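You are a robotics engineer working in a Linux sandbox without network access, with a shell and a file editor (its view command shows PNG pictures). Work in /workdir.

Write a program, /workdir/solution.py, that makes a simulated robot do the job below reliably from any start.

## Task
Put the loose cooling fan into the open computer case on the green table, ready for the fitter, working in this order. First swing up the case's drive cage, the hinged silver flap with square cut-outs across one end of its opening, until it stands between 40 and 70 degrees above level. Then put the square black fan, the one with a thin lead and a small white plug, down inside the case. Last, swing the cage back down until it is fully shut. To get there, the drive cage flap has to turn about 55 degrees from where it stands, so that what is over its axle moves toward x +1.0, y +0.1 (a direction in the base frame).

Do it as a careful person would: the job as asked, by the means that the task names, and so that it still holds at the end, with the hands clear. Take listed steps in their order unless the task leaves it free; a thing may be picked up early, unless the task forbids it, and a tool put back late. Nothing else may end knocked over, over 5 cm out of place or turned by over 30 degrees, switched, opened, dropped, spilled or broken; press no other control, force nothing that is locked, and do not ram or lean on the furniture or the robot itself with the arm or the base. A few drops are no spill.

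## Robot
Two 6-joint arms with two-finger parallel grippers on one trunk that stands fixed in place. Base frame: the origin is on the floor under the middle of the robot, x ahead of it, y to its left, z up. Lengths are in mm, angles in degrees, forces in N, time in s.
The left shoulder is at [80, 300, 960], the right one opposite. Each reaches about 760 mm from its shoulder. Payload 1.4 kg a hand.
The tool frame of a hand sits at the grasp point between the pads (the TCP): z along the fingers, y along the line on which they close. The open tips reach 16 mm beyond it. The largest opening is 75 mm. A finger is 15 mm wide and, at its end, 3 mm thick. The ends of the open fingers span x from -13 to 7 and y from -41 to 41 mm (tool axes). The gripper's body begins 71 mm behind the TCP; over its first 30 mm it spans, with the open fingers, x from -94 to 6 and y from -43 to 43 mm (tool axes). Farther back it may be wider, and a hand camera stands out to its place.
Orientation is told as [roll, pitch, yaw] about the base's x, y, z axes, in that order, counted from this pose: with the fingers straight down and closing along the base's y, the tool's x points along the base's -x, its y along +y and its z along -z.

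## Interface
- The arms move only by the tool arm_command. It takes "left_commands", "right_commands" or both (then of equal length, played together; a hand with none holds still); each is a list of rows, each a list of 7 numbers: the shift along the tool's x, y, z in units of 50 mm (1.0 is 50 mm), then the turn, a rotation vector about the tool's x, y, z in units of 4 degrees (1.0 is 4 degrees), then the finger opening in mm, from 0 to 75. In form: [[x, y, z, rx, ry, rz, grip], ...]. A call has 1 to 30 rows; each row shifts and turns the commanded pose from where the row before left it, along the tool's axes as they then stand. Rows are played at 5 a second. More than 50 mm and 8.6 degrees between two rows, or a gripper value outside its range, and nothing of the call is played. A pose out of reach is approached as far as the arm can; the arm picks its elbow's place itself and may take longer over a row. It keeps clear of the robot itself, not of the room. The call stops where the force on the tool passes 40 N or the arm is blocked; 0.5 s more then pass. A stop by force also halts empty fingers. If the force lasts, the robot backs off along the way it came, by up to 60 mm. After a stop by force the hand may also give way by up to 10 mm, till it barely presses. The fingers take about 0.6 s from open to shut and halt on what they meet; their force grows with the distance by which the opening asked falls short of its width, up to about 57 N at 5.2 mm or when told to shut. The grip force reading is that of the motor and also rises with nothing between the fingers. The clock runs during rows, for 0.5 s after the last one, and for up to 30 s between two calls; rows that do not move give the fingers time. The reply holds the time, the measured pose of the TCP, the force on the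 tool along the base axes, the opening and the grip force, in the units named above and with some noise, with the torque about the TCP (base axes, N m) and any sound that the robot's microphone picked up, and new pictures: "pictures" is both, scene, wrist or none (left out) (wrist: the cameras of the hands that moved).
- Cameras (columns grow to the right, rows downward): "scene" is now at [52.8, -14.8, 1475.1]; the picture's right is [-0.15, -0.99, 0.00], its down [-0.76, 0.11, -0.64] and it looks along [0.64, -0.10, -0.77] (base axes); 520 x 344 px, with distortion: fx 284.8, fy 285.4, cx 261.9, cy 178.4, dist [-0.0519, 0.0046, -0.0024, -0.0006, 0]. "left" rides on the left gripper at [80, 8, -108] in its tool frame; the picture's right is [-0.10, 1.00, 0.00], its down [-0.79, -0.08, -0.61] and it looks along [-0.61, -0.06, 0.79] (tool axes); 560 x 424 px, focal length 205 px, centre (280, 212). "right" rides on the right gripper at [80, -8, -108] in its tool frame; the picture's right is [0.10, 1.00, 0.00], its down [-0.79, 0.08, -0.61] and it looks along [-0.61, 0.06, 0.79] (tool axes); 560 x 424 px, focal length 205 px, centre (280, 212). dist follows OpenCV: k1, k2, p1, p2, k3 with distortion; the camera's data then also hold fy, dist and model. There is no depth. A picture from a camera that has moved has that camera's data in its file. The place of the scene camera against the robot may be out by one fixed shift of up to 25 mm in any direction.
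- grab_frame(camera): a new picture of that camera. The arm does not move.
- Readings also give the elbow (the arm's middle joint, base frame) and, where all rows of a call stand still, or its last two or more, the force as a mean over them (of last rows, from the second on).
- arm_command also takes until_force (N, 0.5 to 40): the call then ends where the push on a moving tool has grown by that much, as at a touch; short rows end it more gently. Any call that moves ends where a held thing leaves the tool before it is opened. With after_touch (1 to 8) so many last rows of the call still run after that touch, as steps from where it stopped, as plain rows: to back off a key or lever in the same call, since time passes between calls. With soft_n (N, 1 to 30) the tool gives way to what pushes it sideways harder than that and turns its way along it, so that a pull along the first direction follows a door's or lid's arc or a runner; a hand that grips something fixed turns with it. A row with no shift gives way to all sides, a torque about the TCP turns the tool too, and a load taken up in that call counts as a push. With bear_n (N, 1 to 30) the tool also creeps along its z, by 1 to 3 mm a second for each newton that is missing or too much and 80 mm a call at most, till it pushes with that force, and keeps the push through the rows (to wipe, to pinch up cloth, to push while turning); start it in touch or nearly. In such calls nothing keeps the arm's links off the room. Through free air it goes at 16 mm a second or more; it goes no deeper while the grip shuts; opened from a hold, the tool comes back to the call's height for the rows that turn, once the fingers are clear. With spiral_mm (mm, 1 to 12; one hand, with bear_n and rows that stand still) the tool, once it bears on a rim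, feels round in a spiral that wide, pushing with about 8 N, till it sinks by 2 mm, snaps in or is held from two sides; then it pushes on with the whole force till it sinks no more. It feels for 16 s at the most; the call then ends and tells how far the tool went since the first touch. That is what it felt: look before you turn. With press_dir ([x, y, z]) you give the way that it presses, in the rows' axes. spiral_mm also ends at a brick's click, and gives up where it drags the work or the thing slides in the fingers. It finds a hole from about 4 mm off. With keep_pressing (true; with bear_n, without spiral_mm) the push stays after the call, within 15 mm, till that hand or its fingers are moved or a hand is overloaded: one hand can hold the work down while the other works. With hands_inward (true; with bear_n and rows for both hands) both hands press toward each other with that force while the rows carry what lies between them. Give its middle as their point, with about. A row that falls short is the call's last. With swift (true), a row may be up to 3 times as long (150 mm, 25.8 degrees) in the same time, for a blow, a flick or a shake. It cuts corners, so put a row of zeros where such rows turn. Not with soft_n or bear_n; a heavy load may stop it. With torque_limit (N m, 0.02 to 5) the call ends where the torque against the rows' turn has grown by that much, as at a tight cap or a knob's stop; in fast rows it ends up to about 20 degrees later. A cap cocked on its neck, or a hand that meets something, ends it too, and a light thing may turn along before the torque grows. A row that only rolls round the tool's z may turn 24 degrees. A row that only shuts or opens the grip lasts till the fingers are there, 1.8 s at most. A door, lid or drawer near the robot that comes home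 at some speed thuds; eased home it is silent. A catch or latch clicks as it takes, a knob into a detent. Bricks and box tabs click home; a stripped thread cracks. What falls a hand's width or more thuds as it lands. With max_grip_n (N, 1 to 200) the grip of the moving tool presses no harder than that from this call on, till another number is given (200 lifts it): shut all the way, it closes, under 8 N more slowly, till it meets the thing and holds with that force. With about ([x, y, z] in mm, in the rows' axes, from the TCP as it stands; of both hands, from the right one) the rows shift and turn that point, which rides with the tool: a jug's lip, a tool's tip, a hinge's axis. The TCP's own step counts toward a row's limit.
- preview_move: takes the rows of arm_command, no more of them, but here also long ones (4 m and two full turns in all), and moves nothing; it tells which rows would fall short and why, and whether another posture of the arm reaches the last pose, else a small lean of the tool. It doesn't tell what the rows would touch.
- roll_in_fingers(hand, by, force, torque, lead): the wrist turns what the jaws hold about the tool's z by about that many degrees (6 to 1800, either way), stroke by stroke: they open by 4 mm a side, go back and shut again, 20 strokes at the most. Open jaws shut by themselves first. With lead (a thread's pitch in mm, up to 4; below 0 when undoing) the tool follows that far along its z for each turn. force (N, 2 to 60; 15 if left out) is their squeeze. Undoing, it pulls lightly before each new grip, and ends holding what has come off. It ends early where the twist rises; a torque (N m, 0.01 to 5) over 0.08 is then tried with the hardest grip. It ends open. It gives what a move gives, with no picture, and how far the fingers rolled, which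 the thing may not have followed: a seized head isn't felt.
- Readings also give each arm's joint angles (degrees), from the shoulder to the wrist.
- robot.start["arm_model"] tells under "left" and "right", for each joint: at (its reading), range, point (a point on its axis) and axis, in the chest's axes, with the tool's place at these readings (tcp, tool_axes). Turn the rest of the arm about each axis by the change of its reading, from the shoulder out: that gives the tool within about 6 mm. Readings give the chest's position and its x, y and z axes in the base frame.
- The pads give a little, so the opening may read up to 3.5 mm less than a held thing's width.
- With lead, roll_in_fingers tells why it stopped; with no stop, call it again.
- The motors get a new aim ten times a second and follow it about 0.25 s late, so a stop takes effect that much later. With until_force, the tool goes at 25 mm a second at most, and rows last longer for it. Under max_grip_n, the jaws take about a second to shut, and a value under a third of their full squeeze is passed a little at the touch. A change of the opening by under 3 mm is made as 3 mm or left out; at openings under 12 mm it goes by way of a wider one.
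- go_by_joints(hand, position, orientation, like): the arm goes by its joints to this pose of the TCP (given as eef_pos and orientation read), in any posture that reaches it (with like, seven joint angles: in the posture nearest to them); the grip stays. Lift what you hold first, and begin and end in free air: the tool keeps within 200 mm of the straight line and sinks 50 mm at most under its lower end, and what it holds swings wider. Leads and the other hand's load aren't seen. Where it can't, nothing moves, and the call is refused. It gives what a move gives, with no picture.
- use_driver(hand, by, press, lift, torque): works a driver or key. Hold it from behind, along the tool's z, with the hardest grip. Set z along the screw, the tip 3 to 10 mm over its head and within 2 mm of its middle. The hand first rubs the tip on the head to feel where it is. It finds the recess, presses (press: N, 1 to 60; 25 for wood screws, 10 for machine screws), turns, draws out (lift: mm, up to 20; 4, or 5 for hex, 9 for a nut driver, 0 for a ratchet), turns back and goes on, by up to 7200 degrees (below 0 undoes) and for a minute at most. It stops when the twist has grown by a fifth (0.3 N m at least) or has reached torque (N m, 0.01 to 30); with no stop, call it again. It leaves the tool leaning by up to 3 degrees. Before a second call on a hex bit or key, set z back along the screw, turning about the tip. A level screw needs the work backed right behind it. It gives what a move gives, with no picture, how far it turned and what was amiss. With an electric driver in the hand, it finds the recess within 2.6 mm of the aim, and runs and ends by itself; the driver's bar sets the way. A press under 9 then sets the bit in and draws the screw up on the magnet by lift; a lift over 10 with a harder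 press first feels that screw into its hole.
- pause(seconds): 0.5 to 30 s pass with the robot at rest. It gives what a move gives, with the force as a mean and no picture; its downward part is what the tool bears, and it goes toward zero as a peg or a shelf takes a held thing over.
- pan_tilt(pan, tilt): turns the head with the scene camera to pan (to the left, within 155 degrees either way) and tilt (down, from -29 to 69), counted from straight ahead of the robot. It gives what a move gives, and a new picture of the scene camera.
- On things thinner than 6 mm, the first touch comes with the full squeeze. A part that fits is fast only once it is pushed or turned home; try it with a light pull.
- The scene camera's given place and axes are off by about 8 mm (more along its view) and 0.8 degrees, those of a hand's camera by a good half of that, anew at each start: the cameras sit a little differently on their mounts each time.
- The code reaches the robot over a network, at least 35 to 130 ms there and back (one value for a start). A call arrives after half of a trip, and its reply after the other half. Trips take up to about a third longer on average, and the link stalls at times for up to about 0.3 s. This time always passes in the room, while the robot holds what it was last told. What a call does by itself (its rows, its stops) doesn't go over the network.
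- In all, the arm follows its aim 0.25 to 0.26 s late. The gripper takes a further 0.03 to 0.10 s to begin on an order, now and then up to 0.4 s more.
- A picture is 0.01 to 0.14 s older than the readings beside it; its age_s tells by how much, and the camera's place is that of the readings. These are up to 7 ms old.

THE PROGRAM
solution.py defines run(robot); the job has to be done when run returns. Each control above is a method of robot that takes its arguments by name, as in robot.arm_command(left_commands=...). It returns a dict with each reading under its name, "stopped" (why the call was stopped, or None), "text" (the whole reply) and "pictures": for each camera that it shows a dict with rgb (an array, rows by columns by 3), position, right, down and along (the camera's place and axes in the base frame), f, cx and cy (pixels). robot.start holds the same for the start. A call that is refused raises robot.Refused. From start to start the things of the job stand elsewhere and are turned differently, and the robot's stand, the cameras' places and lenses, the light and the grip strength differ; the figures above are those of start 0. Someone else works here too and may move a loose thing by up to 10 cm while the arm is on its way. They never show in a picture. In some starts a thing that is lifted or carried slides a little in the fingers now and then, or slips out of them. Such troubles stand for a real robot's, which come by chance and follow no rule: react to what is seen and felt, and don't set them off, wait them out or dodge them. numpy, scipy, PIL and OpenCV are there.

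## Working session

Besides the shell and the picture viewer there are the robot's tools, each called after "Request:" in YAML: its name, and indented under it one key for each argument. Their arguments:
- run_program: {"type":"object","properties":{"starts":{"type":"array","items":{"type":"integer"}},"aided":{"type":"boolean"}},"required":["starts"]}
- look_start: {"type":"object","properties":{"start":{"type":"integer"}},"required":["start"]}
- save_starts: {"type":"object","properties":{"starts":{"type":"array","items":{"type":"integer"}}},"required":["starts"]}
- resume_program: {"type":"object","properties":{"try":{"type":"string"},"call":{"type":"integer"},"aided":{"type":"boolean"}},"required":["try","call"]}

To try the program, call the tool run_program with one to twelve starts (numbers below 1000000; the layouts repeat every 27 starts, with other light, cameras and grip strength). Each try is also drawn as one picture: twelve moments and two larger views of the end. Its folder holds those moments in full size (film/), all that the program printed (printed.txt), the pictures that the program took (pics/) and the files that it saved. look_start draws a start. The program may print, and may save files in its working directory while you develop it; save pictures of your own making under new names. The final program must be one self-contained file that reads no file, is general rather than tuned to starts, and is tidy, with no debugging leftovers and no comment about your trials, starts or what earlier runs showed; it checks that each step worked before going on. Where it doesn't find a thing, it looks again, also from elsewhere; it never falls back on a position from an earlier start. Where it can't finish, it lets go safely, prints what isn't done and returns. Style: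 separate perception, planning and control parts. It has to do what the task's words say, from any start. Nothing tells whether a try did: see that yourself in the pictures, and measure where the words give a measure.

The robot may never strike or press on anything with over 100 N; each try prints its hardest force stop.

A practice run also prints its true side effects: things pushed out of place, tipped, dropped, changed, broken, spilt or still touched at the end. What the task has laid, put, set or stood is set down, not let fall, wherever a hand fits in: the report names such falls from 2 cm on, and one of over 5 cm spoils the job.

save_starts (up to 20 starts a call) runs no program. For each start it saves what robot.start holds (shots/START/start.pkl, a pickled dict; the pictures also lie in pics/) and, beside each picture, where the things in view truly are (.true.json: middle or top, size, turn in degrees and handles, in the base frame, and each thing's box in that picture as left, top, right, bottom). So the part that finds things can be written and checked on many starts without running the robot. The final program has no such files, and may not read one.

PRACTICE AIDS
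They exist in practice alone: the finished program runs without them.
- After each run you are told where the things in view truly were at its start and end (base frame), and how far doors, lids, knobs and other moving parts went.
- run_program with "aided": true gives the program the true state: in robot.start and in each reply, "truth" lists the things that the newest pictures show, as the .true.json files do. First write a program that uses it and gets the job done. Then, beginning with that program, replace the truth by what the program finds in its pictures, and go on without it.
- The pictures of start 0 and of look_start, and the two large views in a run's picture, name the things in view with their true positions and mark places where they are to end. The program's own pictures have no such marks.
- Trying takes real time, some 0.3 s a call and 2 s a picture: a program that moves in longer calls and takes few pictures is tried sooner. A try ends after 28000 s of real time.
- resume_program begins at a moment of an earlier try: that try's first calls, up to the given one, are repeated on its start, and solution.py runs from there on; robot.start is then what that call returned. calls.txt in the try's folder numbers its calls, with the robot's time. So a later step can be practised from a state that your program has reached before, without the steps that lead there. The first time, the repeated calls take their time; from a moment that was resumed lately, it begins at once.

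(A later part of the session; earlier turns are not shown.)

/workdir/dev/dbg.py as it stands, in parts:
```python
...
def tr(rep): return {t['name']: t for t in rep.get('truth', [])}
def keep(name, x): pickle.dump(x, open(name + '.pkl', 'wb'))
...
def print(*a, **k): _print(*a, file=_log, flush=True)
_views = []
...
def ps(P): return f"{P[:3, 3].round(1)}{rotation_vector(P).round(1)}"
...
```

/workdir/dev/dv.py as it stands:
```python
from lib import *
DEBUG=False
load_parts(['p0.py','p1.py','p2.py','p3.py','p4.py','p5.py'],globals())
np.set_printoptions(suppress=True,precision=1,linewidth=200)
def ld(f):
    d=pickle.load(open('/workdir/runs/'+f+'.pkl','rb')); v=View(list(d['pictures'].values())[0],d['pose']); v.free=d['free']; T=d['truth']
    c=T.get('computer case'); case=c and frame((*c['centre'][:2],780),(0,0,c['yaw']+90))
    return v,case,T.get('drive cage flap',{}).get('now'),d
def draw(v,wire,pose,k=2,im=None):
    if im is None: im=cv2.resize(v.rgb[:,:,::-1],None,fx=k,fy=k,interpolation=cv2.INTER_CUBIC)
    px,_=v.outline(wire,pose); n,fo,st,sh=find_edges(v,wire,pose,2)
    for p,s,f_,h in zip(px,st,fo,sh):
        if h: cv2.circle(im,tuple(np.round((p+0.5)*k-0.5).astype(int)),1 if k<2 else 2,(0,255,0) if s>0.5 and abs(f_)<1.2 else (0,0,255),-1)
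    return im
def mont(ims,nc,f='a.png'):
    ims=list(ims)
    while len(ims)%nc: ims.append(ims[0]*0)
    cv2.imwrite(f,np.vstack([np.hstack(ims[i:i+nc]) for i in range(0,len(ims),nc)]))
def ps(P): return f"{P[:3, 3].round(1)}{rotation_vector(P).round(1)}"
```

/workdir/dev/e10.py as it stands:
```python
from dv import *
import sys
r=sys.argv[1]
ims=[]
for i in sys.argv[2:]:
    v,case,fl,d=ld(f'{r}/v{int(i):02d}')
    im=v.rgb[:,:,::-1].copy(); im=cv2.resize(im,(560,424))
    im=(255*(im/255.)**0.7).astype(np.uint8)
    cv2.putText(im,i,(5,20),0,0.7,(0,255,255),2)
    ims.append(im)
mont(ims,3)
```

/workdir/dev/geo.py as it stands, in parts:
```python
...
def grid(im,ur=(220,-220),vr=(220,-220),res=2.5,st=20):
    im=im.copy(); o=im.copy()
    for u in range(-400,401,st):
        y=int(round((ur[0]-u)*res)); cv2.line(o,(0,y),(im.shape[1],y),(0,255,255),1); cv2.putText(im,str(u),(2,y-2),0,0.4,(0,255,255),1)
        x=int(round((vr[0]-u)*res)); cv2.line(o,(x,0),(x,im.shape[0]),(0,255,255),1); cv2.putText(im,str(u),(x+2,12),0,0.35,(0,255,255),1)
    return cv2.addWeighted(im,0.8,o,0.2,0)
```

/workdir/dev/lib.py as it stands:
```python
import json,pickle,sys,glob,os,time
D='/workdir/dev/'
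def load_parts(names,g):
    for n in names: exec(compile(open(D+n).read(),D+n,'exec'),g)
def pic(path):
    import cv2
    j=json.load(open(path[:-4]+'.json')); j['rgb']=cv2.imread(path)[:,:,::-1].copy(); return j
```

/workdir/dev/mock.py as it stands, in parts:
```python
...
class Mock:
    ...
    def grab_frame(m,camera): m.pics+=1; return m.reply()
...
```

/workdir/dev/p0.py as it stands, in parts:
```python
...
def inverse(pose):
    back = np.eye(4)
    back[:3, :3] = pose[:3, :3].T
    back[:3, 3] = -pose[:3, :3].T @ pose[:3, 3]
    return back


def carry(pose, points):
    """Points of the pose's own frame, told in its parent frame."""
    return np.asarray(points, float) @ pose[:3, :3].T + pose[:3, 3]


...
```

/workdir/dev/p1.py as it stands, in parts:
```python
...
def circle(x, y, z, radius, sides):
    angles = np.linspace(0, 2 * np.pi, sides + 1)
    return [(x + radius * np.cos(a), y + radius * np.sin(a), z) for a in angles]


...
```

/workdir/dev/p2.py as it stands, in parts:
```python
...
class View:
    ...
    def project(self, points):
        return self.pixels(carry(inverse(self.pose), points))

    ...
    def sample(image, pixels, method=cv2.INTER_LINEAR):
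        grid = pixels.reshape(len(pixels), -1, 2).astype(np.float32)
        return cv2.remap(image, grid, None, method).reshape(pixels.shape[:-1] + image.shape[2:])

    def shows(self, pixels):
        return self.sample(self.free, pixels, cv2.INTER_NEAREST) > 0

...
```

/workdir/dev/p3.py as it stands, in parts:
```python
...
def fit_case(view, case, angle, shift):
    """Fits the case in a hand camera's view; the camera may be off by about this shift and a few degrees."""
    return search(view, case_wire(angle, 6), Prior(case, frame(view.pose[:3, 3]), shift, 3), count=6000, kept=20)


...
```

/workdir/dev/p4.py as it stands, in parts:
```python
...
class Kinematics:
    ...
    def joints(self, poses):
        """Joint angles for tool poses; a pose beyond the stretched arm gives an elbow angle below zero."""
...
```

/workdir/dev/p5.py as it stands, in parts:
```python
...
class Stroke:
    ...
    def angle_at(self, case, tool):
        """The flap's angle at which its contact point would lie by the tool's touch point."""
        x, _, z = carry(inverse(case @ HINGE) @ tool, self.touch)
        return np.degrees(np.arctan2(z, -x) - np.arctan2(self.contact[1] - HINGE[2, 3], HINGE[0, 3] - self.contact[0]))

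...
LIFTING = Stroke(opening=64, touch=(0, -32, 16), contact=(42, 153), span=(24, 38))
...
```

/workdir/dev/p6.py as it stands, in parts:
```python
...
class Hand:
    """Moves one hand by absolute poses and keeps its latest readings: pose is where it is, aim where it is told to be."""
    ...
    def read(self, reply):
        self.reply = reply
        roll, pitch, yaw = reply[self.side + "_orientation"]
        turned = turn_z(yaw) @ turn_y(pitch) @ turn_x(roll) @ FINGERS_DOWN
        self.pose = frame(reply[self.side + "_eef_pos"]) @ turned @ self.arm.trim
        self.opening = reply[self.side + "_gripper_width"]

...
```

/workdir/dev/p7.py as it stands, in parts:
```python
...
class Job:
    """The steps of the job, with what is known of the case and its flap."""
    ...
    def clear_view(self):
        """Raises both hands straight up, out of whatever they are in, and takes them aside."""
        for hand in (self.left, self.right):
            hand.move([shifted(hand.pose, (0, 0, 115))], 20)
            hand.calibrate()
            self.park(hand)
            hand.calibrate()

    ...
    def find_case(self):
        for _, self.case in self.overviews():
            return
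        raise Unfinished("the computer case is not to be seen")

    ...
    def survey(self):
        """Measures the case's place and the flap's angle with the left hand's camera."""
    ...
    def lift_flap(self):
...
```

```bash
cd /workdir/runs; for s in 18; do grep -v "drive\|calib\|trim\|spot" 016_start$s/log.txt | cut -c1-190; done; for s in 2 6 17; do echo == $s; grep "TEXT\|pinched\|grasp\|STOP\|down\|Not" 016_start$s/log.txt | cut -c1-170; grep out 016_start$s/log.txt | tail -1; done
```

```text
scene 1 0.82 [693.8 121.3 776.5][ 0.6  0.6 -0.4]
  case fit 2 0.81 203
flap 0.5 0.82 true -0.0
  case fit 3 0.84 258
  case fit 4 0.8 189
flap 19.0 0.67 true 17.9
  case fit 5 0.77 282
  case fit 6 0.79 192
flap 29.5 0.71 true 29.3
  case fit 7 0.83 198
  case fit 8 0.79 191
flap 57.5 0.68 true 57.2
scene 9 0.82 [694.9 121.7 776.3][ 0.7  0.4 -0.4]
  fan fit 10 0.83 192 [ 674.6 -171.9  775.2][ 0.9  1.3 34.2] true [676.0, -173.0, 792.0] y-58.0 t0
grasp (0, 0, -45) 39
  fan fit 11 0.76 192 [ 677.2 -175.9  778.5][ 0.7  0.9 34.3] true [676.0, -173.0, 792.0] y-58.0 t0
  fan fit 12 0.71 186 [ 677.5 -174.8  778.5][ 0.5  0.9 33.9] true [676.0, -173.0, 792.0] y-58.0 t0
pinched 1.3
way up 5
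STOPPED right stopped in row 4 (right hand): the held thing left the tool; the commanded pose is now the measured one [0.2, -0.9, -0.8]
scene 13 0.82 [695.  121.7 776.3][ 0.7  0.4 -0.4]
  fan fit 14 0.83 192 [ 664.  -179.1  775.8][ 0.9  1.4 35.5] true [666.0, -179.0, 792.0] y-56.0 t0
grasp (0, 0, -45) 39
  fan fit 15 0.78 192 [ 666.9 -181.9  778. ][ 0.7  0.8 35.6] true [666.0, -179.0, 792.0] y-56.0 t0
  fan fit 16 0.71 192 [ 667.  -181.9  778.1][ 0.5  0.9 35.2] true [666.0, -179.0, 792.0] y-56.0 t0
pinched 1.3
way up 6
way in 44
  case fit 17 0.8 132
way in 350 43 fan [-65. -77. 350.] t65 true [-66. -81. 348.] t65
  case fit 18 0.89 215
way in 290.0164701808295 44 fan [-59. -93. 290.] t68 true [-60. -97. 288.] t68
  case fit 19 0.83 255
way in 229.59140928559174 40 fan [-61. -92. 232.] t58 true [-62. -95. 231.] t59
  case fit 20 0.63 173
way in 169.5198331906899 42 fan [-83. -94. 154.] t51 true [-84. -98. 156.] t52
  down 21 True err [-2.7  1.  11.6][ 1.2 -0.6 -0.1] w 1.3 fan [-73. -91. 181.] t52 true [-76. -93. 184.] t53 fit 0.84 179 [-1.  2.  2.]
  down 22 True err [-0.6  1.   2.6][ 0.3 -0.2 -0.1] w 1.3 fan [-71. -91. 172.] t52 true [-74. -93. 175.] t53 fit 0.81 170 [-1.  2.  2.]
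  down 23 True err [1.  1.  2.7][ 0.  -0.4 -0.1] w 1.3 fan [-70. -92. 152.] t53 true [-73. -93. 155.] t54 fit 0.77 165 [-1.  3.  1.]
  down 24 True err [-0.8 -0.1 -2.8][-0.6  0.3 -0.3] w 1.3 fan [-57. -93. 127.] t52 true [-60. -95. 129.] t53 fit 0.66 164 [-2.  3. -0.]
  down 25 True err [ 0.8 -0.4  1.6][ 0.4 -0.5  0.2] w 1.3 fan [ -55. -108.  111.] t50 true [ -57. -109.  114.] t51 fit 0.66 185 [-2.  3. -0.]
  down 26 True err [ 1.3  0.9 -4. ][-0.1 -0.   0.1] w 1.3 fan [ -69. -122.   86.] t48 true [ -71. -123.   89.] t49 plug [ -95. -205.   72.] fit 0.63 177 [-3.  4. -1.]
  down 27 True err [-2.3  0.8  3. ][-0.1  0.3 -0.2] w 1.3 fan [ -58. -122.   73.] t48 true [ -60. -123.   77.] t49 plug [ -93. -206.   82.] fit 0.38 150 [-20.  17.   3.]
  down 28 True err [-0.3  0.3 -1.7][ 0.   0.2 -0.2] w 1.3 fan [ -56. -122.   68.] t48 true [ -58. -124.   72.] t49 plug [ -93. -207.   87.] fit 0.37 122 [-30.  14.  -1.]
out 29 true [636.0, 10.0, 826.0] y-25.0 t23 plug [588.0, -78.0, 870.0]
out 30 true [636.0, 10.0, 826.0] y-25.0 t23 plug [588.0, -78.0, 870.0]
out 31 true [636.0, 10.0, 826.0] y-25.0 t23
out 32 true [636.0, 10.0, 826.0] y-25.0 t23
out 33 true [636.0, 10.0, 826.0] y-25.0 t23
  case fit 35 0.8 198
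flap 57.0 0.8 true 56.9
  case fit 36 0.8 187
flap 0.5 0.82 true -0.0
== 2
grasp (0, 0, -25) 26
pinched 1.3
  down 13 True err [  0.9   1.4 -10.8][-0.7  0.4  0.3] w 1.3 fan [-43. -92. 155.] t55 true [-40. -96. 152.] t58 fit 0.58 188 [-1.  1. -2.]
  down 14 True err [-0.6 -0.3 -8.1][-0.6  0.5  0.1] w 1.3 fan [-45. -93. 157.] t55 true [-41. -97. 155.] t58 fit 0.6 191 [ 0.  0. -1.]
  down 15 True err [-0.7  0.2  3.9][-0.2  0.2 -0. ] w 1.3 fan [-45. -92. 149.] t56 true [-41. -97. 146.] t58 fit 0.6 180 [-4.  3. -3.]
  down 16 True err [-0.8  0.7 13.6][ 1.6 -1.1 -0.3] w 1.3 fan [-43. -90. 138.] t53 true [-40. -94. 136.] t56 fit 0.54 172 [-4.  3. -2.]
  down 17 True err [1.7 2.6 7.1][ 1.1 -0.7 -0.3] w 1.3 fan [ -42. -104.  110.] t49 true [ -39. -106.  109.] t53 fit 0.59 162 [-4.  5. -3.]
  down 18 True err [ 0.5 -0.9 -3.8][-0.4  0.4  0.3] w 1.3 fan [ -45. -109.   79.] t48 true [ -42. -111.   77.] t51 fit 0.4 140 [-20.  12.  -2.]
  down 19 True err [ 0.8  9.8 15.4][ 2.7 -1.7  0.7] w 1.3 fan [ -43. -111.   77.] t47 true [ -40. -112.   76.] t51 fit 0.38 142 [-19.  12.  -1.]
  down 20 True err [ 2.6 10.1 13.3][ 2.9 -1.9  0.6] w 1.3 fan [ -41. -110.   75.] t47 true [ -38. -112.   74.] t50 fit 0.41 141 [-20.  16.  -1.]
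  TEXT 249.7 heard: thud
out 25 true [524.0, 193.0, 821.0] y-78.0 t13
== 6
grasp (0, 0, -35) 41
pinched 1.6
  down 13 True err [-2.2  0.5  5.1][ 0.9 -0.4  0.2] w 1.2 fan [-53. -91. 173.] t60 true [-52. -98. 175.] t59 fit 0.77 192 [-1. -0.  1.]
  down 14 True err [0.3 1.6 0.3][-0.   0.1  0. ] w 1.2 fan [-51. -91. 168.] t59 true [-51. -98. 171.] t59 fit 0.78 176 [-2.  0.  1.]
  down 15 True err [-0.2 -0.1 -4.7][-0.7  0.4 -0. ] w 1.2 fan [-51. -93. 143.] t59 true [ -52. -100.  146.] t59 fit 0.66 172 [-2.  1.  0.]
  down 16 True err [ 0.2 -0.6  6. ][ 0.5 -0.9 -0.2] w 1.2 fan [-50. -93. 134.] t57 true [ -51. -100.  138.] t57 fit 0.7 170 [-2. -0.  1.]
  down 17 True err [-0.1  0.7  2.7][ 0.8 -0.1  0.3] w 1.2 fan [ -34. -104.  111.] t54 true [ -36. -112.  116.] t54 fit 0.73 185 [-2. -1.  2.]
  down 18 True err [-0.3  0.6 -2.5][-0.5  0.3 -0.2] w 1.6 fan [ -33. -120.   85.] t52 true [ -34. -130.   93.] t52 fit 0.38 161 [-26.   6.   2.]
  down 19 True err [2.9 1.7 3.5][ 0.2 -1.3 -0.1] w 1.6 fan [ -29. -118.   71.] t53 true [ -33. -128.   80.] t50 fit 0.4 141 [-31.   9.   2.]
  down 20 True err [3.8 2.3 2.1][ 0.5 -1.7  0. ] w 1.6 fan [ -28. -117.   70.] t54 true [ -33. -128.   79.] t49 fit 0.4 132 [-27.  10.   2.]
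  TEXT 240.3 heard: thud
out 25 true [518.0, 188.0, 822.0] y177.0 t10
== 17
grasp (270, 0, 5) 25
pinched 1.4
  down 13 True err [ 1.1 -0.2 -2.3][ 0.6  0.4 -0.4] w 1.4 fan [-39. -87. 163.] t61 true [-39. -82. 163.] t61 plug [-34. -74.  16.] fit 0.89 171 [ 1. -1. -0.]
  down 14 True err [ 0.1  0.7 -1.8][-0.   0.2  0. ] w 1.4 fan [-40. -87. 163.] t61 true [-39. -82. 163.] t61 plug [-34. -74.  16.] fit 0.88 172 [ 1. -1. -1.]
  down 15 True err [-4.4 -0.8  2.7][-0.7  0.3  0. ] w 1.4 fan [-29. -88. 147.] t61 true [-31. -81. 148.] t61 plug [-33. -72.  17.] fit 0.88 171 [-1.  1. -0.]
  down 16 True err [2.2 2.9 3.2][ 0.8 -1.   0.2] w 1.4 fan [-21. -98. 127.] t58 true [-23. -91. 128.] t58 fit 0.83 182 [ 0.  1. -0.]
  down 17 True err [-1.1 -0.6 -1.8][-0.3  0.4  0. ] w 1.4 fan [ -10. -102.  101.] t56 true [-12. -94. 102.] t56 fit 0.79 150 [ 1.  1. -1.]
  down 18 True err [ 0.9 -0.6  1.2][-0.   0.1 -0.1] w 1.4 fan [  -8. -101.   84.] t56 true [ -9. -95.  85.] t57 fit 0.3 136 [-19.   8.  -4.]
  down 19 True err [-0.3  1.4 -0.2][ 0.5 -0.3  0.2] w 1.4 fan [  -8. -114.   62.] t52 true [  -9. -108.   63.] t52 fit 0.33 128 [-39.   7.   3.]
  down 20 True err [ 0.4  1.8 -2.6][ 0.6 -0.4  0.2] w 1.4 fan [  -7. -113.   60.] t52 true [  -9. -107.   60.] t53 fit 0.34 126 [-39.   8.   3.]
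  TEXT 254.6 heard: thud
out 25 true [535.0, 209.0, 825.0] y-49.0 t13
```

```bash
cd /workdir/runs; grep "drive\|^flap\|trim\|calib" 016_start18/log.txt | head -78 | cut -c1-90 | paste - - | column -t -s$'\t'; for s in 2 6; do tail -14 016_start$s/log.txt | head -12| cut -c1-70; done
```

```text
   drive 26.1 [-0.4 -4.1 -1.5][ 0.8 -0.1 -0.1]
   drive 22.0 [-0.3 -6.3 -0.9][ 1.3 -0.   0.1]
   drive 22.0 [-0.3 -6.3 -0.9][ 1.3 -0.   0.1]
   drive 18.3 [-0.4 -9.1  1.1][ 1.6  0.  -0.1]
   drive 15.3 [ -1.  -13.3   2.6][ 2.3 -0.   0.1]
   drive 10.7 [ -0.9 -14.3   2.9][2.2 0.2 0.1]
   drive 5.1 [ -0.6 -12.8   2.7][ 2.   0.1 -0.1]
  TEXT 249.7 heard: thud
   drive 3.2 [ -1.1 -20.    4.2][3.2 0.2 0.3]
   drive 2.8 [ -0.5 -31.5   4.5][5.7 0.4 0.7]
   drive 2.5 [  0.1 -43.3   4.6][8.  0.4 0.6]
  case fit 28 0.87 184
   drive 26.7 [-0.8 -1.8 -2.4][ 0.7  0.  -0.2]
   drive 22.7 [-0.5 -4.1 -1.9][ 0.8  0.  -0.2]
   drive 20.0 [-0.5 -4.  -0.9][ 0.7  0.  -0.3]
   drive 20.0 [-0.5 -4.  -0.9][ 0.7  0.  -0.3]
   drive 17.3 [-1.3 -9.   1.9][ 1.6 -0.1 -0.2]
   drive 14.2 [  0.2 -13.    3.8][ 2.1 -0.  -0.3]
   drive 8.6 [  0.3 -11.6   3.6][ 2.1  0.  -0.2]
   drive 4.3 [  0.3 -13.3   3.7][ 2.3  0.1 -0.3]
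  TEXT 240.3 heard: thud
   drive 3.0 [  0.5 -22.1   5.2][ 3.6 -0.4 -0.4]
   drive 2.6 [  0.9 -34.    4.5][ 5.9 -0.5 -0.4]
  case fit 28 0.86 181bash: column: command not found
```

```bash
cd /workdir/dev; cat > e12.py <<'E'
import numpy as np,glob,matplotlib
matplotlib.use('Agg'); import matplotlib.pyplot as plt
fig,ax=plt.subplots(3,2,figsize=(16,11)); ax=ax.ravel()
for f in sorted(glob.glob('/workdir/runs/016_*/joints.txt')):
    D=np.loadtxt(f); D=D[D[:,0]==1]
    a,p=D[:,4:10],D[:,10:16]; dq=np.diff(p,axis=0); lag=(a-p)[1:]
    for j in range(6): ax[j].plot(np.clip(dq[:,j],-4,4),lag[:,j],'.',label=f[14:26]); ax[j].set_title(f'joint {j}'); ax[j].set_ylim(-3,3); ax[j].grid(True)
ax[0].legend(); plt.tight_layout(); plt.savefig('a.png',dpi=80)
E
python3 e12.py
```

```text
Traceback (most recent call last):
  File "/workdir/dev/e12.py", line 1, in <module>
    import numpy as np,glob,matplotlib
ModuleNotFoundError: No module named 'matplotlib'
```

```bash
cd /workdir/runs; grep "drive\|^flap\|trim\|calib" 016_start18/log.txt | head -70 | cut -c1-80; cd ../dev; cat > plot.py <<'E'
import numpy as np,cv2
COL=[(255,0,0),(0,150,0),(0,0,255),(0,140,200),(200,0,200),(150,150,0),(0,0,0),(120,120,120)]
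def panel(series,xr,yr,title,w=520,h=330,line=False):
    im=np.full((h,w,3),255,np.uint8)
    X=lambda x:(35+(np.array(x)-xr[0])/(xr[1]-xr[0])*(w-45)).astype(int); Y=lambda y:(h-20-(np.array(y)-yr[0])/(yr[1]-yr[0])*(h-40)).astype(int)
    for y in np.linspace(*yr,7): cv2.line(im,(35,int(Y(y))),(w,int(Y(y))),(220,)*3); cv2.putText(im,f'{y:.1f}',(0,int(Y(y))+4),0,0.38,(0,0,0))
    for x in np.linspace(*xr,9): cv2.line(im,(int(X(x)),15),(int(X(x)),h-20),(220,)*3); cv2.putText(im,f'{x:.1f}',(int(X(x))-10,h-5),0,0.38,(0,0,0))
    for k,(x,y) in enumerate(series):
        P=np.column_stack([X(x),Y(np.clip(y,*yr))])
        for p in P: cv2.circle(im,tuple(map(int,p)),2,COL[k%8],-1)
        if line: cv2.polylines(im,[P.astype(np.int32)],False,COL[k%8])
    cv2.putText(im,title,(200,12),0,0.45,(0,0,0)); return im
def mont(ims,nc,f='a.png'):
    ims=list(ims)
    while len(ims)%nc: ims.append(ims[0]*0)
    cv2.imwrite(f,np.vstack([np.hstack(ims[i:i+nc]) for i in range(0,len(ims),nc)]))
E
cat > e12.py <<'E'
from plot import *
import glob
S=[[] for j in range(6)]
for f in sorted(glob.glob('/workdir/runs/016_*/joints.txt')):
    D=np.loadtxt(f); D=D[D[:,0]==1]
    a,p=D[:,4:10],D[:,10:16]; dq=np.diff(p,axis=0); lag=(a-p)[1:]
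    for j in range(6): S[j].append((np.clip(dq[:,j],-4,4),lag[:,j]))
mont([panel(S[j],(-4,4),(-3,3),f'joint {j}') for j in range(6)],3)
E
python3 e12.py
```

```text
calib left 0.85 [ 0.3 -0.4 -4.5]
calib right 0.9 [-3.2 -1.1  3.1]
     trim [-1.2 -1.  -2.3] [692.9 132.4 774.4][-0.   0.  -0.4]
flap 0.5 0.82 true -0.0
     trim [-1.7 -1.5 -2.7] [691.8 129.3 775.4][-0.  -0.  -0.4]
   drive -15.9 [ 1.2 -6.8  4.4][ 0.3 -0.2  0.6]
   drive -18.5 [ 0.5  5.9 -4.1][-0.5 -0.3  0. ]
   drive -16.0 [ 0.9 11.4 -5.9][-1.3 -0.3  0. ]
   drive -11.0 [ 0.2 11.6 -5.9][-1.5 -0.3  0. ]
   drive -5.6 [ 0.9 10.2 -6.3][-1.1 -0.1  0. ]
   drive -3.9 [-0.1 15.8 -9.4][-1.2 -0.2 -0. ]
   drive -2.0 [ -0.6  22.2 -10.9][-2.8 -0.3 -0.2]
   drive -1.5 [ -0.3  31.1 -13.3][-4.6 -0.2 -0.2]
   drive -0.8 [ -0.3  39.9 -15.2][-6.1 -0.2 -0.2]
   drive -0.4 [ -1.3  49.1 -17.8][-7.7 -0.2 -0.1]
   drive 1.2 [ -0.7  55.9 -19.6][-9.1 -0.2 -0.1]
   drive 9.8 [ -1.6  50.4 -15. ][-8.7 -0.4 -0.1]
   drive 17.8 [ -1.   45.4 -13.3][-7.  -0.4  0. ]
   drive 19.1 [ -0.6  52.1 -16. ][-7.6 -0.4 -0.2]
   drive 24.7 [ -0.6  51.2 -16.4][-7.3 -0.4 -0.1]
   drive 25.9 [  0.1  57.5 -18.6][-8.8 -0.3 -0.4]
   drive 29.9 [  1.   59.3 -18.8][-9.  -0.5 -0.5]
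   drive 33.1 [ -0.5  62.5 -18.9][-9.4 -0.4 -0.4]
   drive 38.3 [  0.1  61.9 -16.9][-9.1 -0.4 -0.3]
   drive 52.8 [ 0.8 37.9 -8.4][-5.8 -0.2 -0. ]
   drive 65.8 [ 1.8 -4.5  2.6][-0.2 -0.2  0.3]
   drive 65.8 [ 1.8 -4.5  2.6][-0.2 -0.2  0.3]
   drive 64.0 [  1.4 -15.    4. ][ 1.7 -0.1  0. ]
   drive 63.8 [  0.9 -26.6   2.4][ 4.1 -0.   0.2]
   drive 61.6 [  1.4 -34.9   2.7][ 5.8 -0.  -0.1]
   drive 58.9 [  1.4 -42.2   3.7][6.5 0.3 0.1]
   drive 55.6 [  1.6 -47.7   4.8][6.9 0.2 0.3]
   drive 46.8 [  1.4 -41.4   7.9][ 5.3  0.2 -0.1]
     trim [-1.1 -1.  -2.5] [692.  131.1 774.5][-0.  -0.  -0.4]
flap 19.0 0.67 true 17.9
     trim [-1.3 -1.4 -2.7] [691.6 129.7 775.5][-0.  -0.  -0.4]
   drive 2.5 [-0.6 -4.9  4.1][ 0.6 -0.3  0.4]
   drive -1.3 [-0.7  8.8 -5.6][-1.  -0.2  0.3]
   drive 3.0 [-0.4  9.5 -7.2][-0.7 -0.1  0.3]
   drive 10.1 [-0.6  6.  -5.2][-0.6  0.   0.3]
   drive 14.0 [-0.6  8.4 -3.7][-0.9  0.1  0.2]
   drive 17.4 [ 1.  11.3 -4.1][-1.3  0.1 -0. ]
   drive 18.4 [ 0.  18.5 -6. ][-2.6  0.  -0.1]
   drive 18.8 [-0.  26.6 -8.2][-3.7  0.1 -0.1]
   drive 19.0 [  0.   35.2 -10.6][-5.   0.1 -0.1]
   drive 19.6 [  0.   42.9 -13.2][-6.3  0.1 -0.1]
   drive 21.1 [ -0.3  49.  -15.1][-7.3 -0.  -0.2]
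   drive 23.7 [ -0.5  53.3 -16.2][-8.  -0.  -0.2]
   drive 25.3 [  1.3  59.2 -17.5][-8.9 -0.  -0.4]
   drive 27.9 [  0.6  63.4 -18.2][-9.4 -0.1 -0.6]
   drive 36.2 [  0.8  57.1 -15.7][-8.5  0.  -0.2]
   drive 47.4 [ 0.7 41.9 -8.8][-6.7  0.  -0.2]
   drive 64.8 [ 0.2 -3.3  3.2][-0.2  0.   0.6]
   drive 64.8 [ 0.2 -3.3  3.2][-0.2  0.   0.6]
   drive 63.6 [  0.3 -17.    6.2][ 1.8 -0.2 -0.1]
   drive 63.6 [  0.5 -32.    6.9][ 3.7 -0.2  0. ]
   drive 63.6 [  1.  -46.5   6.4][ 6.4 -0.4  0.2]
   drive 62.7 [  0.7 -59.2   6.2][ 8.7 -0.3  0.1]
   drive 61.3 [  0.8 -70.8   6.7][10.4 -0.1  0.1]
   drive 58.7 [  1.4 -79.7   8.5][11.4 -0.1  0.1]
     trim [-1.1 -1.  -2.4] [692.  131.2 774.3][ 0.  -0.  -0.4]
flap 29.5 0.71 true 29.3
     trim [-1.6 -1.6 -2.8] [692.2 129.9 775.1][ 0.  -0.  -0.4]
   drive 12.6 [-0.1 -4.9  4.3][ 0.4 -0.3  0.3]
   drive 15.9 [ 1.3 -2.3  0.6][0.3 0.1 0.4]
   drive 14.2 [ 0.5  9.2 -4.6][-0.9  0.1  0.2]
   drive 16.9 [ 0.4 13.2 -6.6][-1.4  0.   0.1]
   drive 24.4 [ 0.8  8.6 -4.4][-0.9  0.2  0.1]
   drive 26.9 [ 0.5 13.  -4. ][-1.7  0.2  0.1]
   drive 30.8 [ 0.8 14.5 -2.4][-2.7  0.1  0. ]
```

View /workdir/dev/a.png

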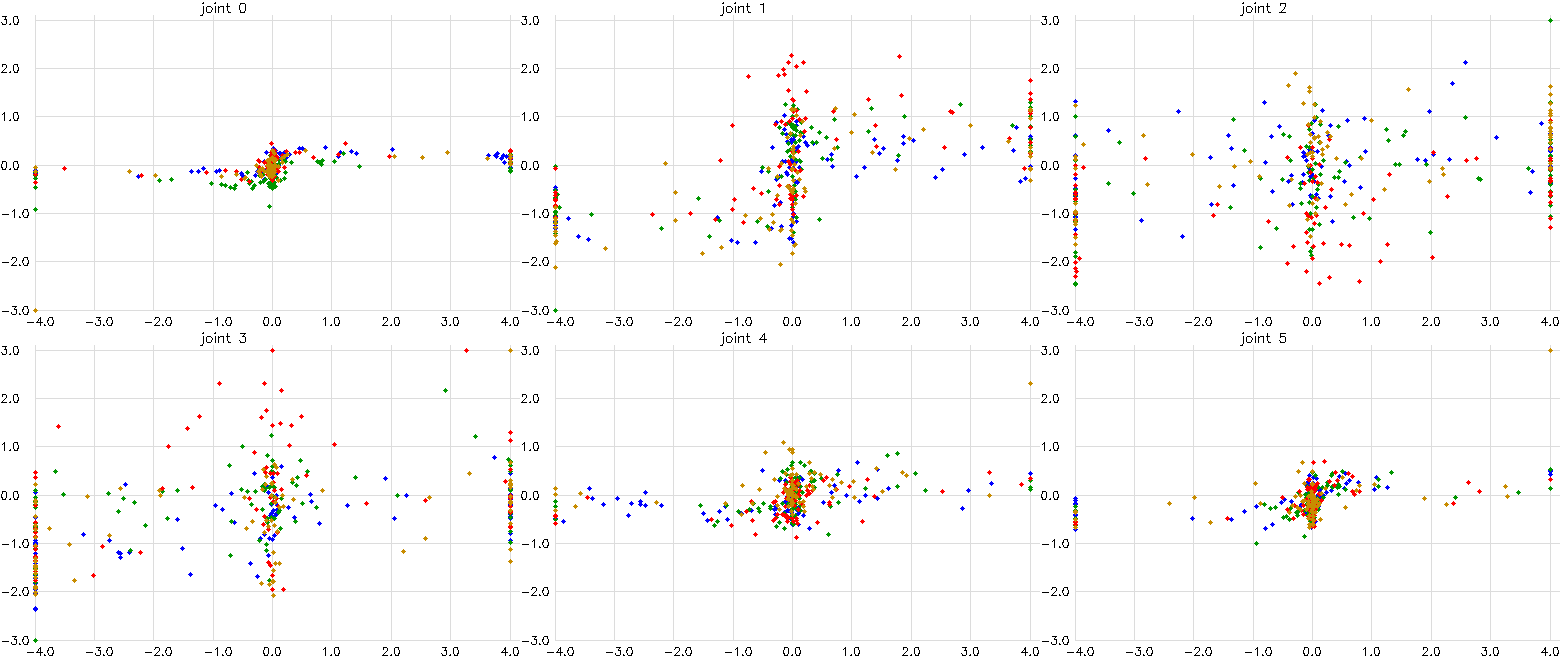

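```bash
cd /workdir; sed -n '9,42p' runs/016_start18/calls.txt | tr '\n' ';'; echo; awk '$1==0{print NR,$2,$6,$7,$8,"|",$12,$13,$14,"F",$17,$18,$19}' runs/016_start18/joints.txt | sed -n '5,48p'
```

```text
9 19.5 s arm_command;10 23.0 s arm_command;11 23.7 s arm_command;12 26.2 s arm_command;13 27.0 s arm_command;14 27.9 s arm_command;15 28.9 s arm_command;16 29.8 s arm_command;17 30.8 s arm_command;18 31.7 s arm_command;19 32.7 s arm_command;20 33.6 s arm_command;21 34.6 s arm_command;22 35.5 s arm_command;23 36.5 s arm_command;24 37.5 s arm_command;25 38.6 s arm_command;26 39.7 s arm_command;27 40.7 s arm_command;28 41.6 s arm_command;29 42.6 s arm_command;30 43.5 s arm_command;31 44.5 s arm_command;32 45.4 s arm_command;33 46.4 s arm_command;34 47.4 s arm_command;35 48.3 s arm_command;36 49.4 s arm_command;37 50.5 s arm_command;38 52.5 s arm_command;39 53.8 s arm_command;40 54.9 s arm_command;41 56.0 s arm_command;42 57.0 s arm_command;
8 19.5 29.527 54.143 52.661 | 29.042 54.008 53.835 F -2.3 2.6 -1.0
9 23.0 43.701 61.327 16.718 | 42.707 61.38 17.064 F -0.9 -0.9 2.1
10 23.7 43.701 61.327 16.718 | 42.684 61.421 17.044 F -0.3 -0.6 2.3
11 26.2 48.706 55.25 18.97 | 47.755 55.61 19.122 F -4.0 1.7 0.9
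12 27.0 48.489 55.317 18.912 | 47.719 55.543 18.816 F 1.5 -0.8 0.6
13 27.9 51.629 50.921 20.341 | 50.898 51.485 19.8 F -7.1 1.9 -0.2
14 28.9 54.374 46.612 21.982 | 53.189 47.976 20.904 F -8.2 2.3 -0.7
15 29.8 57.728 41.522 23.894 | 57.094 41.54 23.954 F -8.7 2.2 0.6
16 30.8 60.972 37.062 24.786 | 60.533 36.213 25.823 F -15.7 5.5 -0.2
17 31.7 59.258 38.513 24.749 | 60.261 37.847 24.967 F 8.1 -2.9 -0.4
18 32.7 58.378 38.444 24.883 | 59.68 37.833 25.566 F 8.1 -2.5 -0.8
19 33.6 57.514 38.393 24.986 | 58.828 37.635 26.001 F 10.6 -3.6 -2.2
20 34.6 56.543 38.237 25.909 | 57.89 37.512 26.448 F 6.3 -1.2 -1.4
21 35.5 55.899 37.004 28.187 | 57.339 37.502 27.515 F 0.8 0.7 -3.0
22 36.5 55.301 36.325 28.996 | 56.987 36.563 29.916 F 1.6 -2.1 -3.6
23 37.5 54.159 38.009 26.245 | 56.303 37.899 28.86 F 8.6 -4.1 -1.6
24 38.6 53.529 38.58 24.303 | 55.745 39.029 27.782 F 8.1 -2.3 -2.8
25 39.7 53.245 38.31 23.124 | 55.631 39.163 27.662 F -7.0 2.0 -5.3
26 40.7 52.924 38.132 21.873 | 55.504 38.913 27.74 F 1.3 -1.6 -4.6
27 41.6 52.234 38.869 19.841 | 54.308 39.248 26.29 F 5.3 -1.9 -2.6
28 42.6 50.925 41.333 16.141 | 53.013 41.954 20.632 F 7.0 -2.8 -1.8
29 43.5 50.409 40.966 16.04 | 52.734 42.309 20.14 F 6.0 -0.5 -3.3
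30 44.5 50.092 40.297 16.013 | 52.649 41.305 19.909 F 7.4 -2.8 -3.8
31 45.4 49.749 40.297 14.777 | 52.671 40.869 20.212 F -0.8 2.1 -3.2
32 46.4 49.353 40.743 12.831 | 52.55 40.949 18.645 F -0.2 0.4 -4.1
33 47.4 49.543 40.017 11.754 | 52.579 40.795 17.525 F -3.3 1.7 -6.5
34 48.3 49.998 38.728 11.103 | 52.692 40.097 16.289 F -7.8 2.0 -6.0
35 49.4 51.365 36.097 10.963 | 53.037 36.413 14.931 F -12.8 3.3 -5.4
36 50.5 55.841 30.904 11.003 | 55.398 30.401 12.155 F -7.6 1.8 -1.5
37 52.5 62.526 21.458 19.501 | 61.693 21.098 19.012 F 0.5 -0.8 1.8
38 53.8 61.371 24.77 19.222 | 60.957 23.296 16.938 F -8.9 0.6 -0.1
39 54.9 60.632 26.504 20.716 | 59.905 25.296 16.804 F -0.5 -0.8 2.2
40 56.0 59.422 29.725 20.38 | 58.343 28.139 16.427 F 4.3 -2.7 4.1
41 57.0 58.196 33.395 19.082 | 56.936 31.191 15.505 F 5.5 -1.9 5.3
42 58.0 57.204 36.041 18.968 | 55.371 34.734 16.675 F 0.9 -0.5 4.6
43 59.5 40.786 57.757 8.288 | 41.6 57.281 8.538 F 6.1 -1.9 -0.8
44 61.7 28.039 56.653 51.519 | 28.656 57.138 50.782 F 7.2 -3.5 0.4
45 62.4 28.039 56.653 51.519 | 28.705 57.124 50.765 F 2.0 -1.1 -1.3
46 65.9 40.008 60.353 20.678 | 39.041 60.111 21.395 F -6.1 2.0 0.3
47 66.6 40.008 60.353 20.678 | 39.071 60.082 21.405 F -1.6 0.5 0.6
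48 69.3 44.823 55.15 21.862 | 43.862 55.939 21.564 F -6.9 1.5 -0.6
49 70.1 44.732 54.355 22.69 | 44.089 54.741 22.343 F -5.9 2.0 -0.4
50 71.1 47.721 50.402 23.779 | 46.79 51.441 23.029 F -12.6 3.6 -1.4
51 72.0 50.675 46.099 25.154 | 49.189 47.997 23.97 F -11.1 3.8 -0.8
```

```bash
cd /workdir/dev; cat > x1.py <<'E'


_drive_pics = []
_follow = Hand.follow
def follow_seen(self, way, *a, **k):
    ok = _follow(self, way, *a, **k)
    if len(way) == 1 and _drive_pics:
        job = _drive_pics[0]
        ang = LIFTING.angle_at(job.case, self.pose)
        if ang > 10:
            r = self.robot.grab_frame(camera='left'); _views.append(1)
            keep('v%02d' % len(_views), dict(pictures={'left': r['pictures']['left']}, pose=self.pose @ self.mount, free=np.ones((424, 560), np.uint8), tool=self.pose, truth=tr(r), opening=self.opening, case=job.case))
            print('  pic', len(_views), 'ang', round(ang, 1), 'true', tr(r).get('drive cage flap', {}).get('now'), ps(inverse(self.pose) @ self.aim))
    return ok
Hand.follow = follow_seen
def run(robot):
    job = Job(robot)
    job.clear_view(); job.find_case(); job.survey(); _drive_pics.append(job); job.lift_flap(); job.survey()
E
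./mk.sh p0.py p1.py p2.py p3.py p4.py p5.py p6.py dbg.py p7.py x1.py
```

```text
(no output)
```

Request:
run_program:
  starts: [18]
  aided: true

```text
start 18: the program ran to its end; ended at 66 s after 60 calls; force stops 0; side effects: none; picture: runs/017_start18/film.png
truly, at the start (base frame, mm): drive cage flap middle [775.0, 111.0, 932.0], turned to -0.0 degrees (shut 0.0, open 95.0); case fan middle [676.0, -173.0, 792.0], turned -58.0 degrees; computer case middle [685.0, 132.0, 860.0], turned -90.0 degrees; power supply fan rotor middle [519.0, 254.0, 883.0], turned to 0.0 degrees (shut 0.0, open 360.0); fan plug middle [570.0, -254.0, 783.0], turned 180.0 degrees; fan lead middle [564.0, -187.0, 782.0]; processor fan rotor middle [614.0, 111.0, 844.0], turned to -0.0 degrees (shut 0.0, open 360.0); card slot cover middle [512.0, 22.0, 841.0], turned -90.0 degrees; kitchen scale middle [630.0, 470.0, 789.0], turned -90.0 degrees; fan rotor middle [676.0, -173.0, 794.0], turned to 0.0 degrees (shut 0.0, open 360.0); low-profile memory module middle [687.0, 112.0, 805.0], turned -90.0 degrees; dust brush middle [777.0, -360.0, 786.0], turned -180.0 degrees; pass stamp middle [780.0, -180.0, 815.0], turned -100.0 degrees; top grey drawer cabinet drawer middle [628.0, -380.0, 537.0], slid to 0.0 (shut 0.0, open 315.0); graphics card middle [792.0, -492.0, 787.0], turned -180.0 degrees
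truly, at the end (base frame, mm): drive cage flap middle [782.0, 111.0, 965.0], turned to 32.0 degrees (shut 0.0, open 95.0); case fan middle [676.0, -173.0, 792.0], turned -58.0 degrees; computer case middle [685.0, 132.0, 860.0], turned -90.0 degrees; processor fan rotor middle [614.0, 111.0, 844.0], turned to 0.0 degrees (shut 0.0, open 360.0); power supply fan rotor middle [519.0, 254.0, 883.0], turned to 0.0 degrees (shut 0.0, open 360.0); card slot cover middle [512.0, 22.0, 841.0], turned -90.0 degrees; low-profile memory module middle [687.0, 111.0, 805.0], turned -90.0 degrees; fan plug middle [570.0, -254.0, 783.0], turned 180.0 degrees; fan rotor middle [676.0, -173.0, 794.0], turned to 0.0 degrees (shut 0.0, open 360.0); fan lead middle [564.0, -187.0, 782.0]; pass stamp middle [780.0, -180.0, 815.0], turned -100.0 degrees; kitchen scale middle [630.0, 470.0, 789.0], turned -90.0 degrees
truly, parts that move: drive cage flap turns from 0 (shut) to 95 (open) degrees: -0 at the start, -0 to 52.7 on the way, 32 at the end; power supply fan rotor turns from 0 (shut) to 360 (open) degrees: 0 at the start, 0 to 0 on the way, 0 at the end; processor fan rotor turns from 0 (shut) to 360 (open) degrees: -0 at the start, -0 to -0 on the way, 0 at the end; fan rotor turns from 0 (shut) to 360 (open) degrees: 0 at the start, 0 to 0 on the way, 0 at the end; top grey drawer cabinet drawer slides from 0 (shut) to 315 (open) mm: 0 at the start, 0 to 0 on the way, 0 at the end; kitchen scale tare button slides from 0 (shut) to 2 (open) mm: -0 at the start, -0 to -0 on the way, -0 at the end
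```

```bash
cd /workdir/dev; grep "pic\|^flap\|STOP" ../runs/017_start18/log.txt; n=$(ls ../runs/017_start18/v*.pkl | wc -l); python3 e10.py 017_start18 3 6 8 9 10 11 12 13 14
```

```text
flap 0.5 0.82 true -0.0
  pic 4 ang 13.8 true 13.3 [ -1.2  50.1 -14.4][-7.6 -0.1  0. ]
  pic 5 ang 16.9 true 16.1 [ -0.5  53.4 -16.7][-8.  -0.3 -0. ]
  pic 6 ang 23.9 true 21.5 [ -2.3  50.  -16.2][-7.5 -0.4  0.1]
  pic 7 ang 26.4 true 23.9 [  0.1  54.3 -16.7][-8.2 -0.2 -0.3]
  pic 8 ang 28.8 true 26.3 [  0.1  58.8 -17.2][-8.9 -0.3 -0.4]
  pic 9 ang 33.6 true 31.3 [  1.1  58.8 -15.8][-8.9 -0.3 -0.4]
  pic 10 ang 43.6 true 41.3 [ -1.1  47.8 -10.7][-7.5 -0.2 -0.1]
  pic 11 ang 60.5 true 52.7 [ 1.5 11.2  0.1][-2.   0.1 -0. ]
  pic 12 ang 61.4 true 52.7 [ 0.7 -6.5  2.8][ 0.8 -0.1 -0.1]
  pic 13 ang 61.0 true 52.6 [  0.8 -21.7   5.7][ 2.7 -0.2 -0.1]
  pic 14 ang 60.8 true 52.6 [  0.8 -36.9   7.5][ 4.8 -0.1 -0. ]
  pic 15 ang 60.6 true 52.6 [  1.2 -51.7   8.1][ 7.  -0.1  0.1]
  pic 16 ang 60.4 true 52.6 [  1.2 -66.    7.8][ 9.4 -0.2 -0. ]
  pic 17 ang 59.8 true 52.1 [  1.4 -79.6   7.6][11.8 -0.1  0.1]
flap 32.5 0.66 true 32.0
```

View /workdir/dev/a.png

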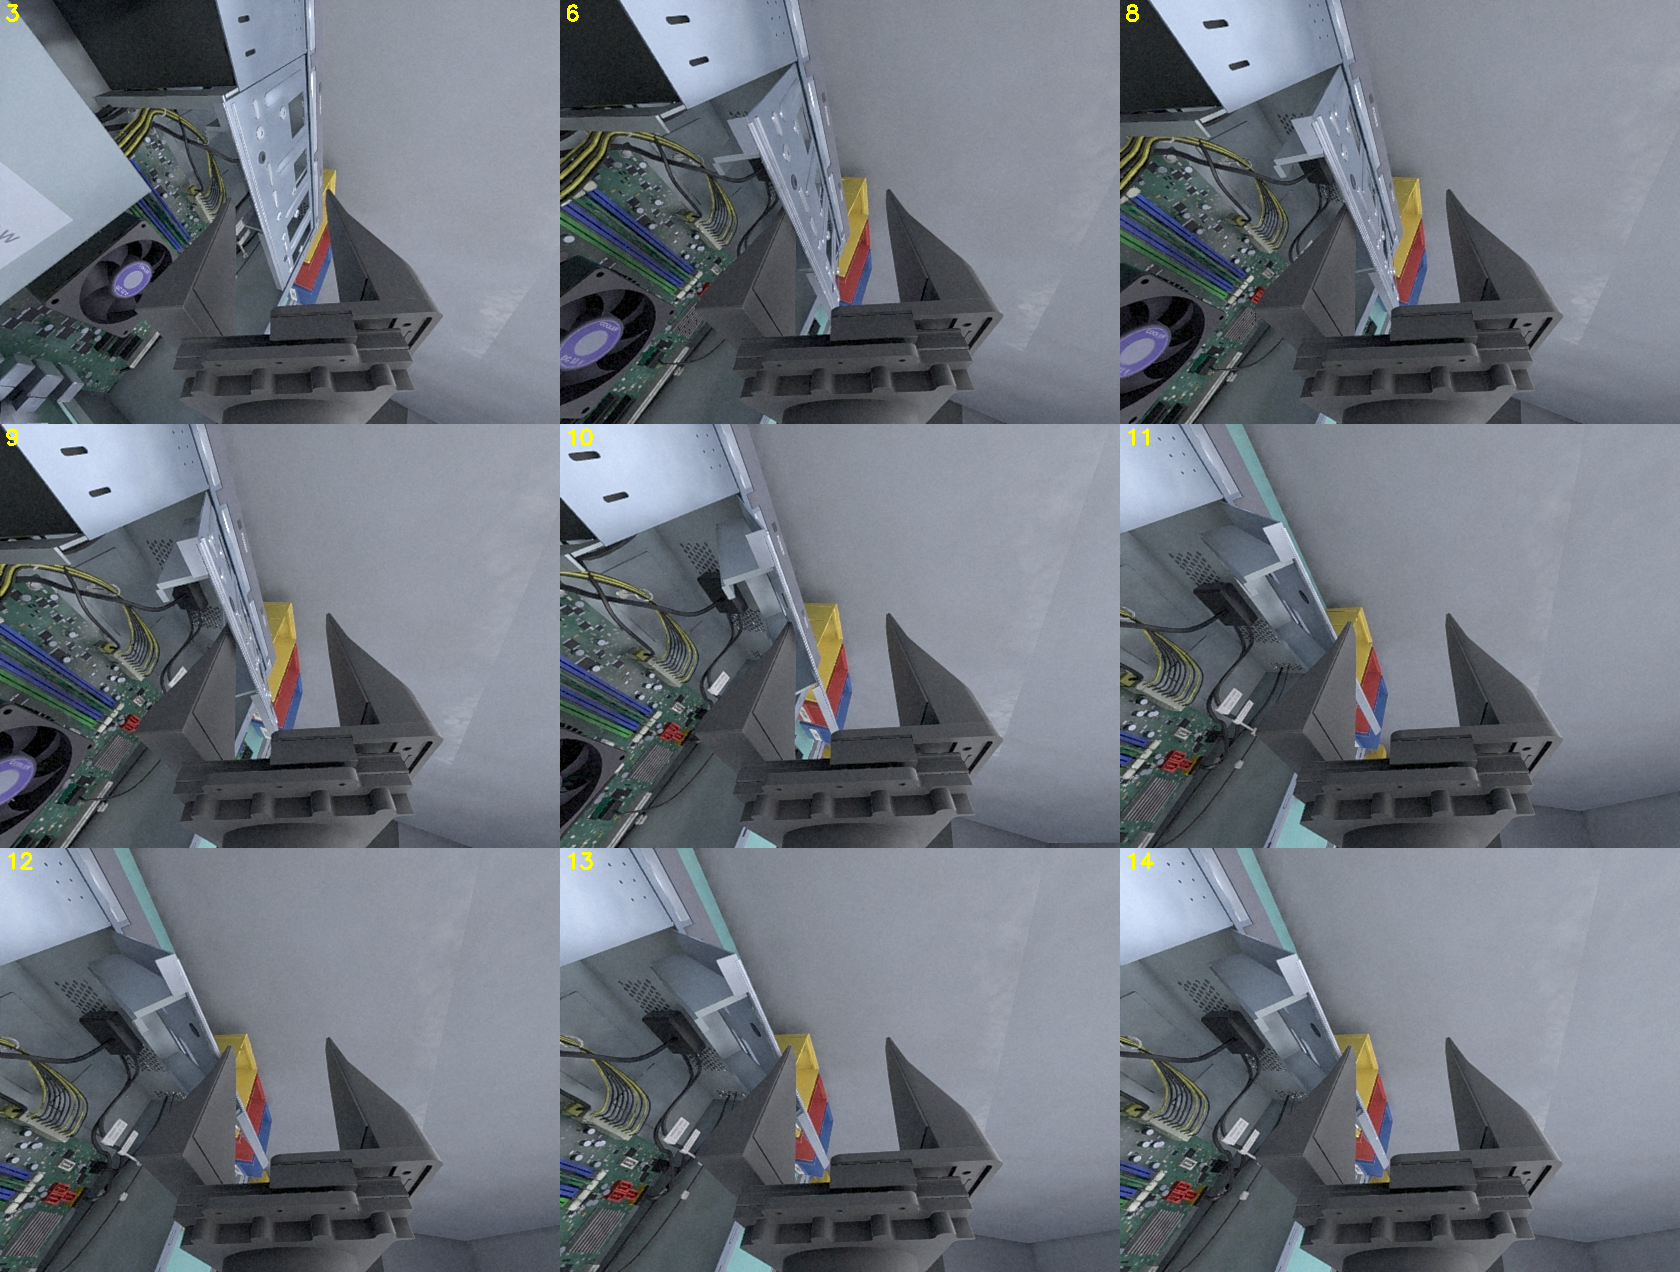

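```bash
cd /workdir/dev; cat > e13.py <<'E'
from dv import *
import re
def floor_picture(view, case):
    grid = np.stack(np.meshgrid(np.arange(-170, 110, 2), np.arange(-170, 70, 2), [35], indexing="ij"), -1)[:, :, 0]
    pixels = view.project(carry(case, grid))
    return view.sample(view.rgb.astype(np.float32), pixels), view.shows(pixels)
def change(a,b):
    (A,sa),(B,sb)=a,b
    A,B=[np.log(cv2.GaussianBlur(x,(0,0),1.2)+0.25*x.mean()) for x in (A,B)]
    d=A-B; sh=sa&sb
    d-=np.median(d[sh],axis=0)
    return np.linalg.norm(d,axis=2)*sh
ims=[]
for r in ['015_start15','015_start24','016_start2','016_start6','016_start17','016_start18']:
    L=open(f'/workdir/runs/{r}/log.txt').read()
    S=re.findall(r'case fit (\d+) \S+ \d+\n\s+trim.*\nflap (\S+)',L)
    idx=[int(S[0][0]),int(S[-3][0]),int(S[-2][0]),int(S[-1][0])]
    P=[]
    for i in idx:
        v,case,fl,d=ld(f'{r}/v{i:02d}'); fit=fit_case(v,case,None,18); P.append(floor_picture(v,fit.pose))
    pos=change(P[1],P[2]); neg=change(P[2],P[3]); neg2=change(P[0],P[1])
    out=[]
    for c in (pos,neg[:90],neg2[:90]):
        out.append([cv2.blur((c>t).astype(np.float32),(30,30),borderType=cv2.BORDER_CONSTANT).max().round(2) for t in (0.15,0.2,0.3)])
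    print(r,idx,np.array(out).tolist().__repr__().replace('0000','')[:0],[[round(float(x),2) for x in o] for o in out])
    g=lambda x:cv2.resize(np.clip(x,0,255).astype(np.uint8)[::-1,::-1],None,fx=2,fy=2)
    ims.append([g(255*(P[1][0][:,:,::-1]/255)**0.6),g(255*(P[2][0][:,:,::-1]/255)**0.6),g(np.dstack([pos*400]*3)),g(np.dstack([neg*400]*3))])
mont([ims[c][r] for r in range(4) for c in range(6)],6)
E
python3 e13.py; sed -n 1,15p t4.py | cut -c1-220
```

```text
015_start15 [2, 4, 29, 30]  [[0.98, 0.95, 0.9], [0.32, 0.21, 0.08], [0.69, 0.52, 0.29]]
015_start24 [2, 4, 27, 28]  [[0.99, 0.97, 0.96], [0.49, 0.4, 0.18], [0.84, 0.71, 0.49]]
016_start2 [2, 4, 27, 28]  [[0.99, 0.98, 0.96], [0.64, 0.49, 0.27], [0.73, 0.6, 0.44]]
016_start6 [2, 4, 27, 28]  [[0.97, 0.94, 0.88], [0.77, 0.65, 0.47], [0.93, 0.9, 0.79]]
016_start17 [2, 4, 27, 28]  [[0.98, 0.96, 0.92], [0.47, 0.35, 0.16], [0.89, 0.83, 0.69]]
016_start18 [2, 8, 35, 36]  [[0.96, 0.95, 0.88], [0.58, 0.4, 0.29], [0.57, 0.47, 0.3]]
from lib import *
load_parts(['p0.py','p1.py','p2.py','p4.py','dbg.py'],globals())
def truth(s):
    T={}
    for c in ['scene','right','left']:
        for t in json.load(open(f'/workdir/shots/{s}/pics/000_{c}.true.json'))['things']: T.setdefault(t['name'],t)
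    return T
if __name__=='__main__':
  for s in range(27):
    T=truth(s); C=true_case(T); S=pickle.load(open(f'/workdir/shots/{s}/start.pkl','rb')); K=Kinematics(S,'right')
    if s==0: print(K.limits,K.root,K.lengths,K.wrist_in_tool)
    f=T.get('case fan'); 
    if f is None: print(s,'nofan'); continue
    F=true_fan(T); rel=inverse(C)@F; r=np.hypot(*(F[:2,3]-K.root[:2]))
    oth={n:carry(inverse(C),t['centre'])[:2].round().astype(int).tolist() for n,t in T.items() if n in('pass stamp','dust brush','graphics card','fan plug')}
```

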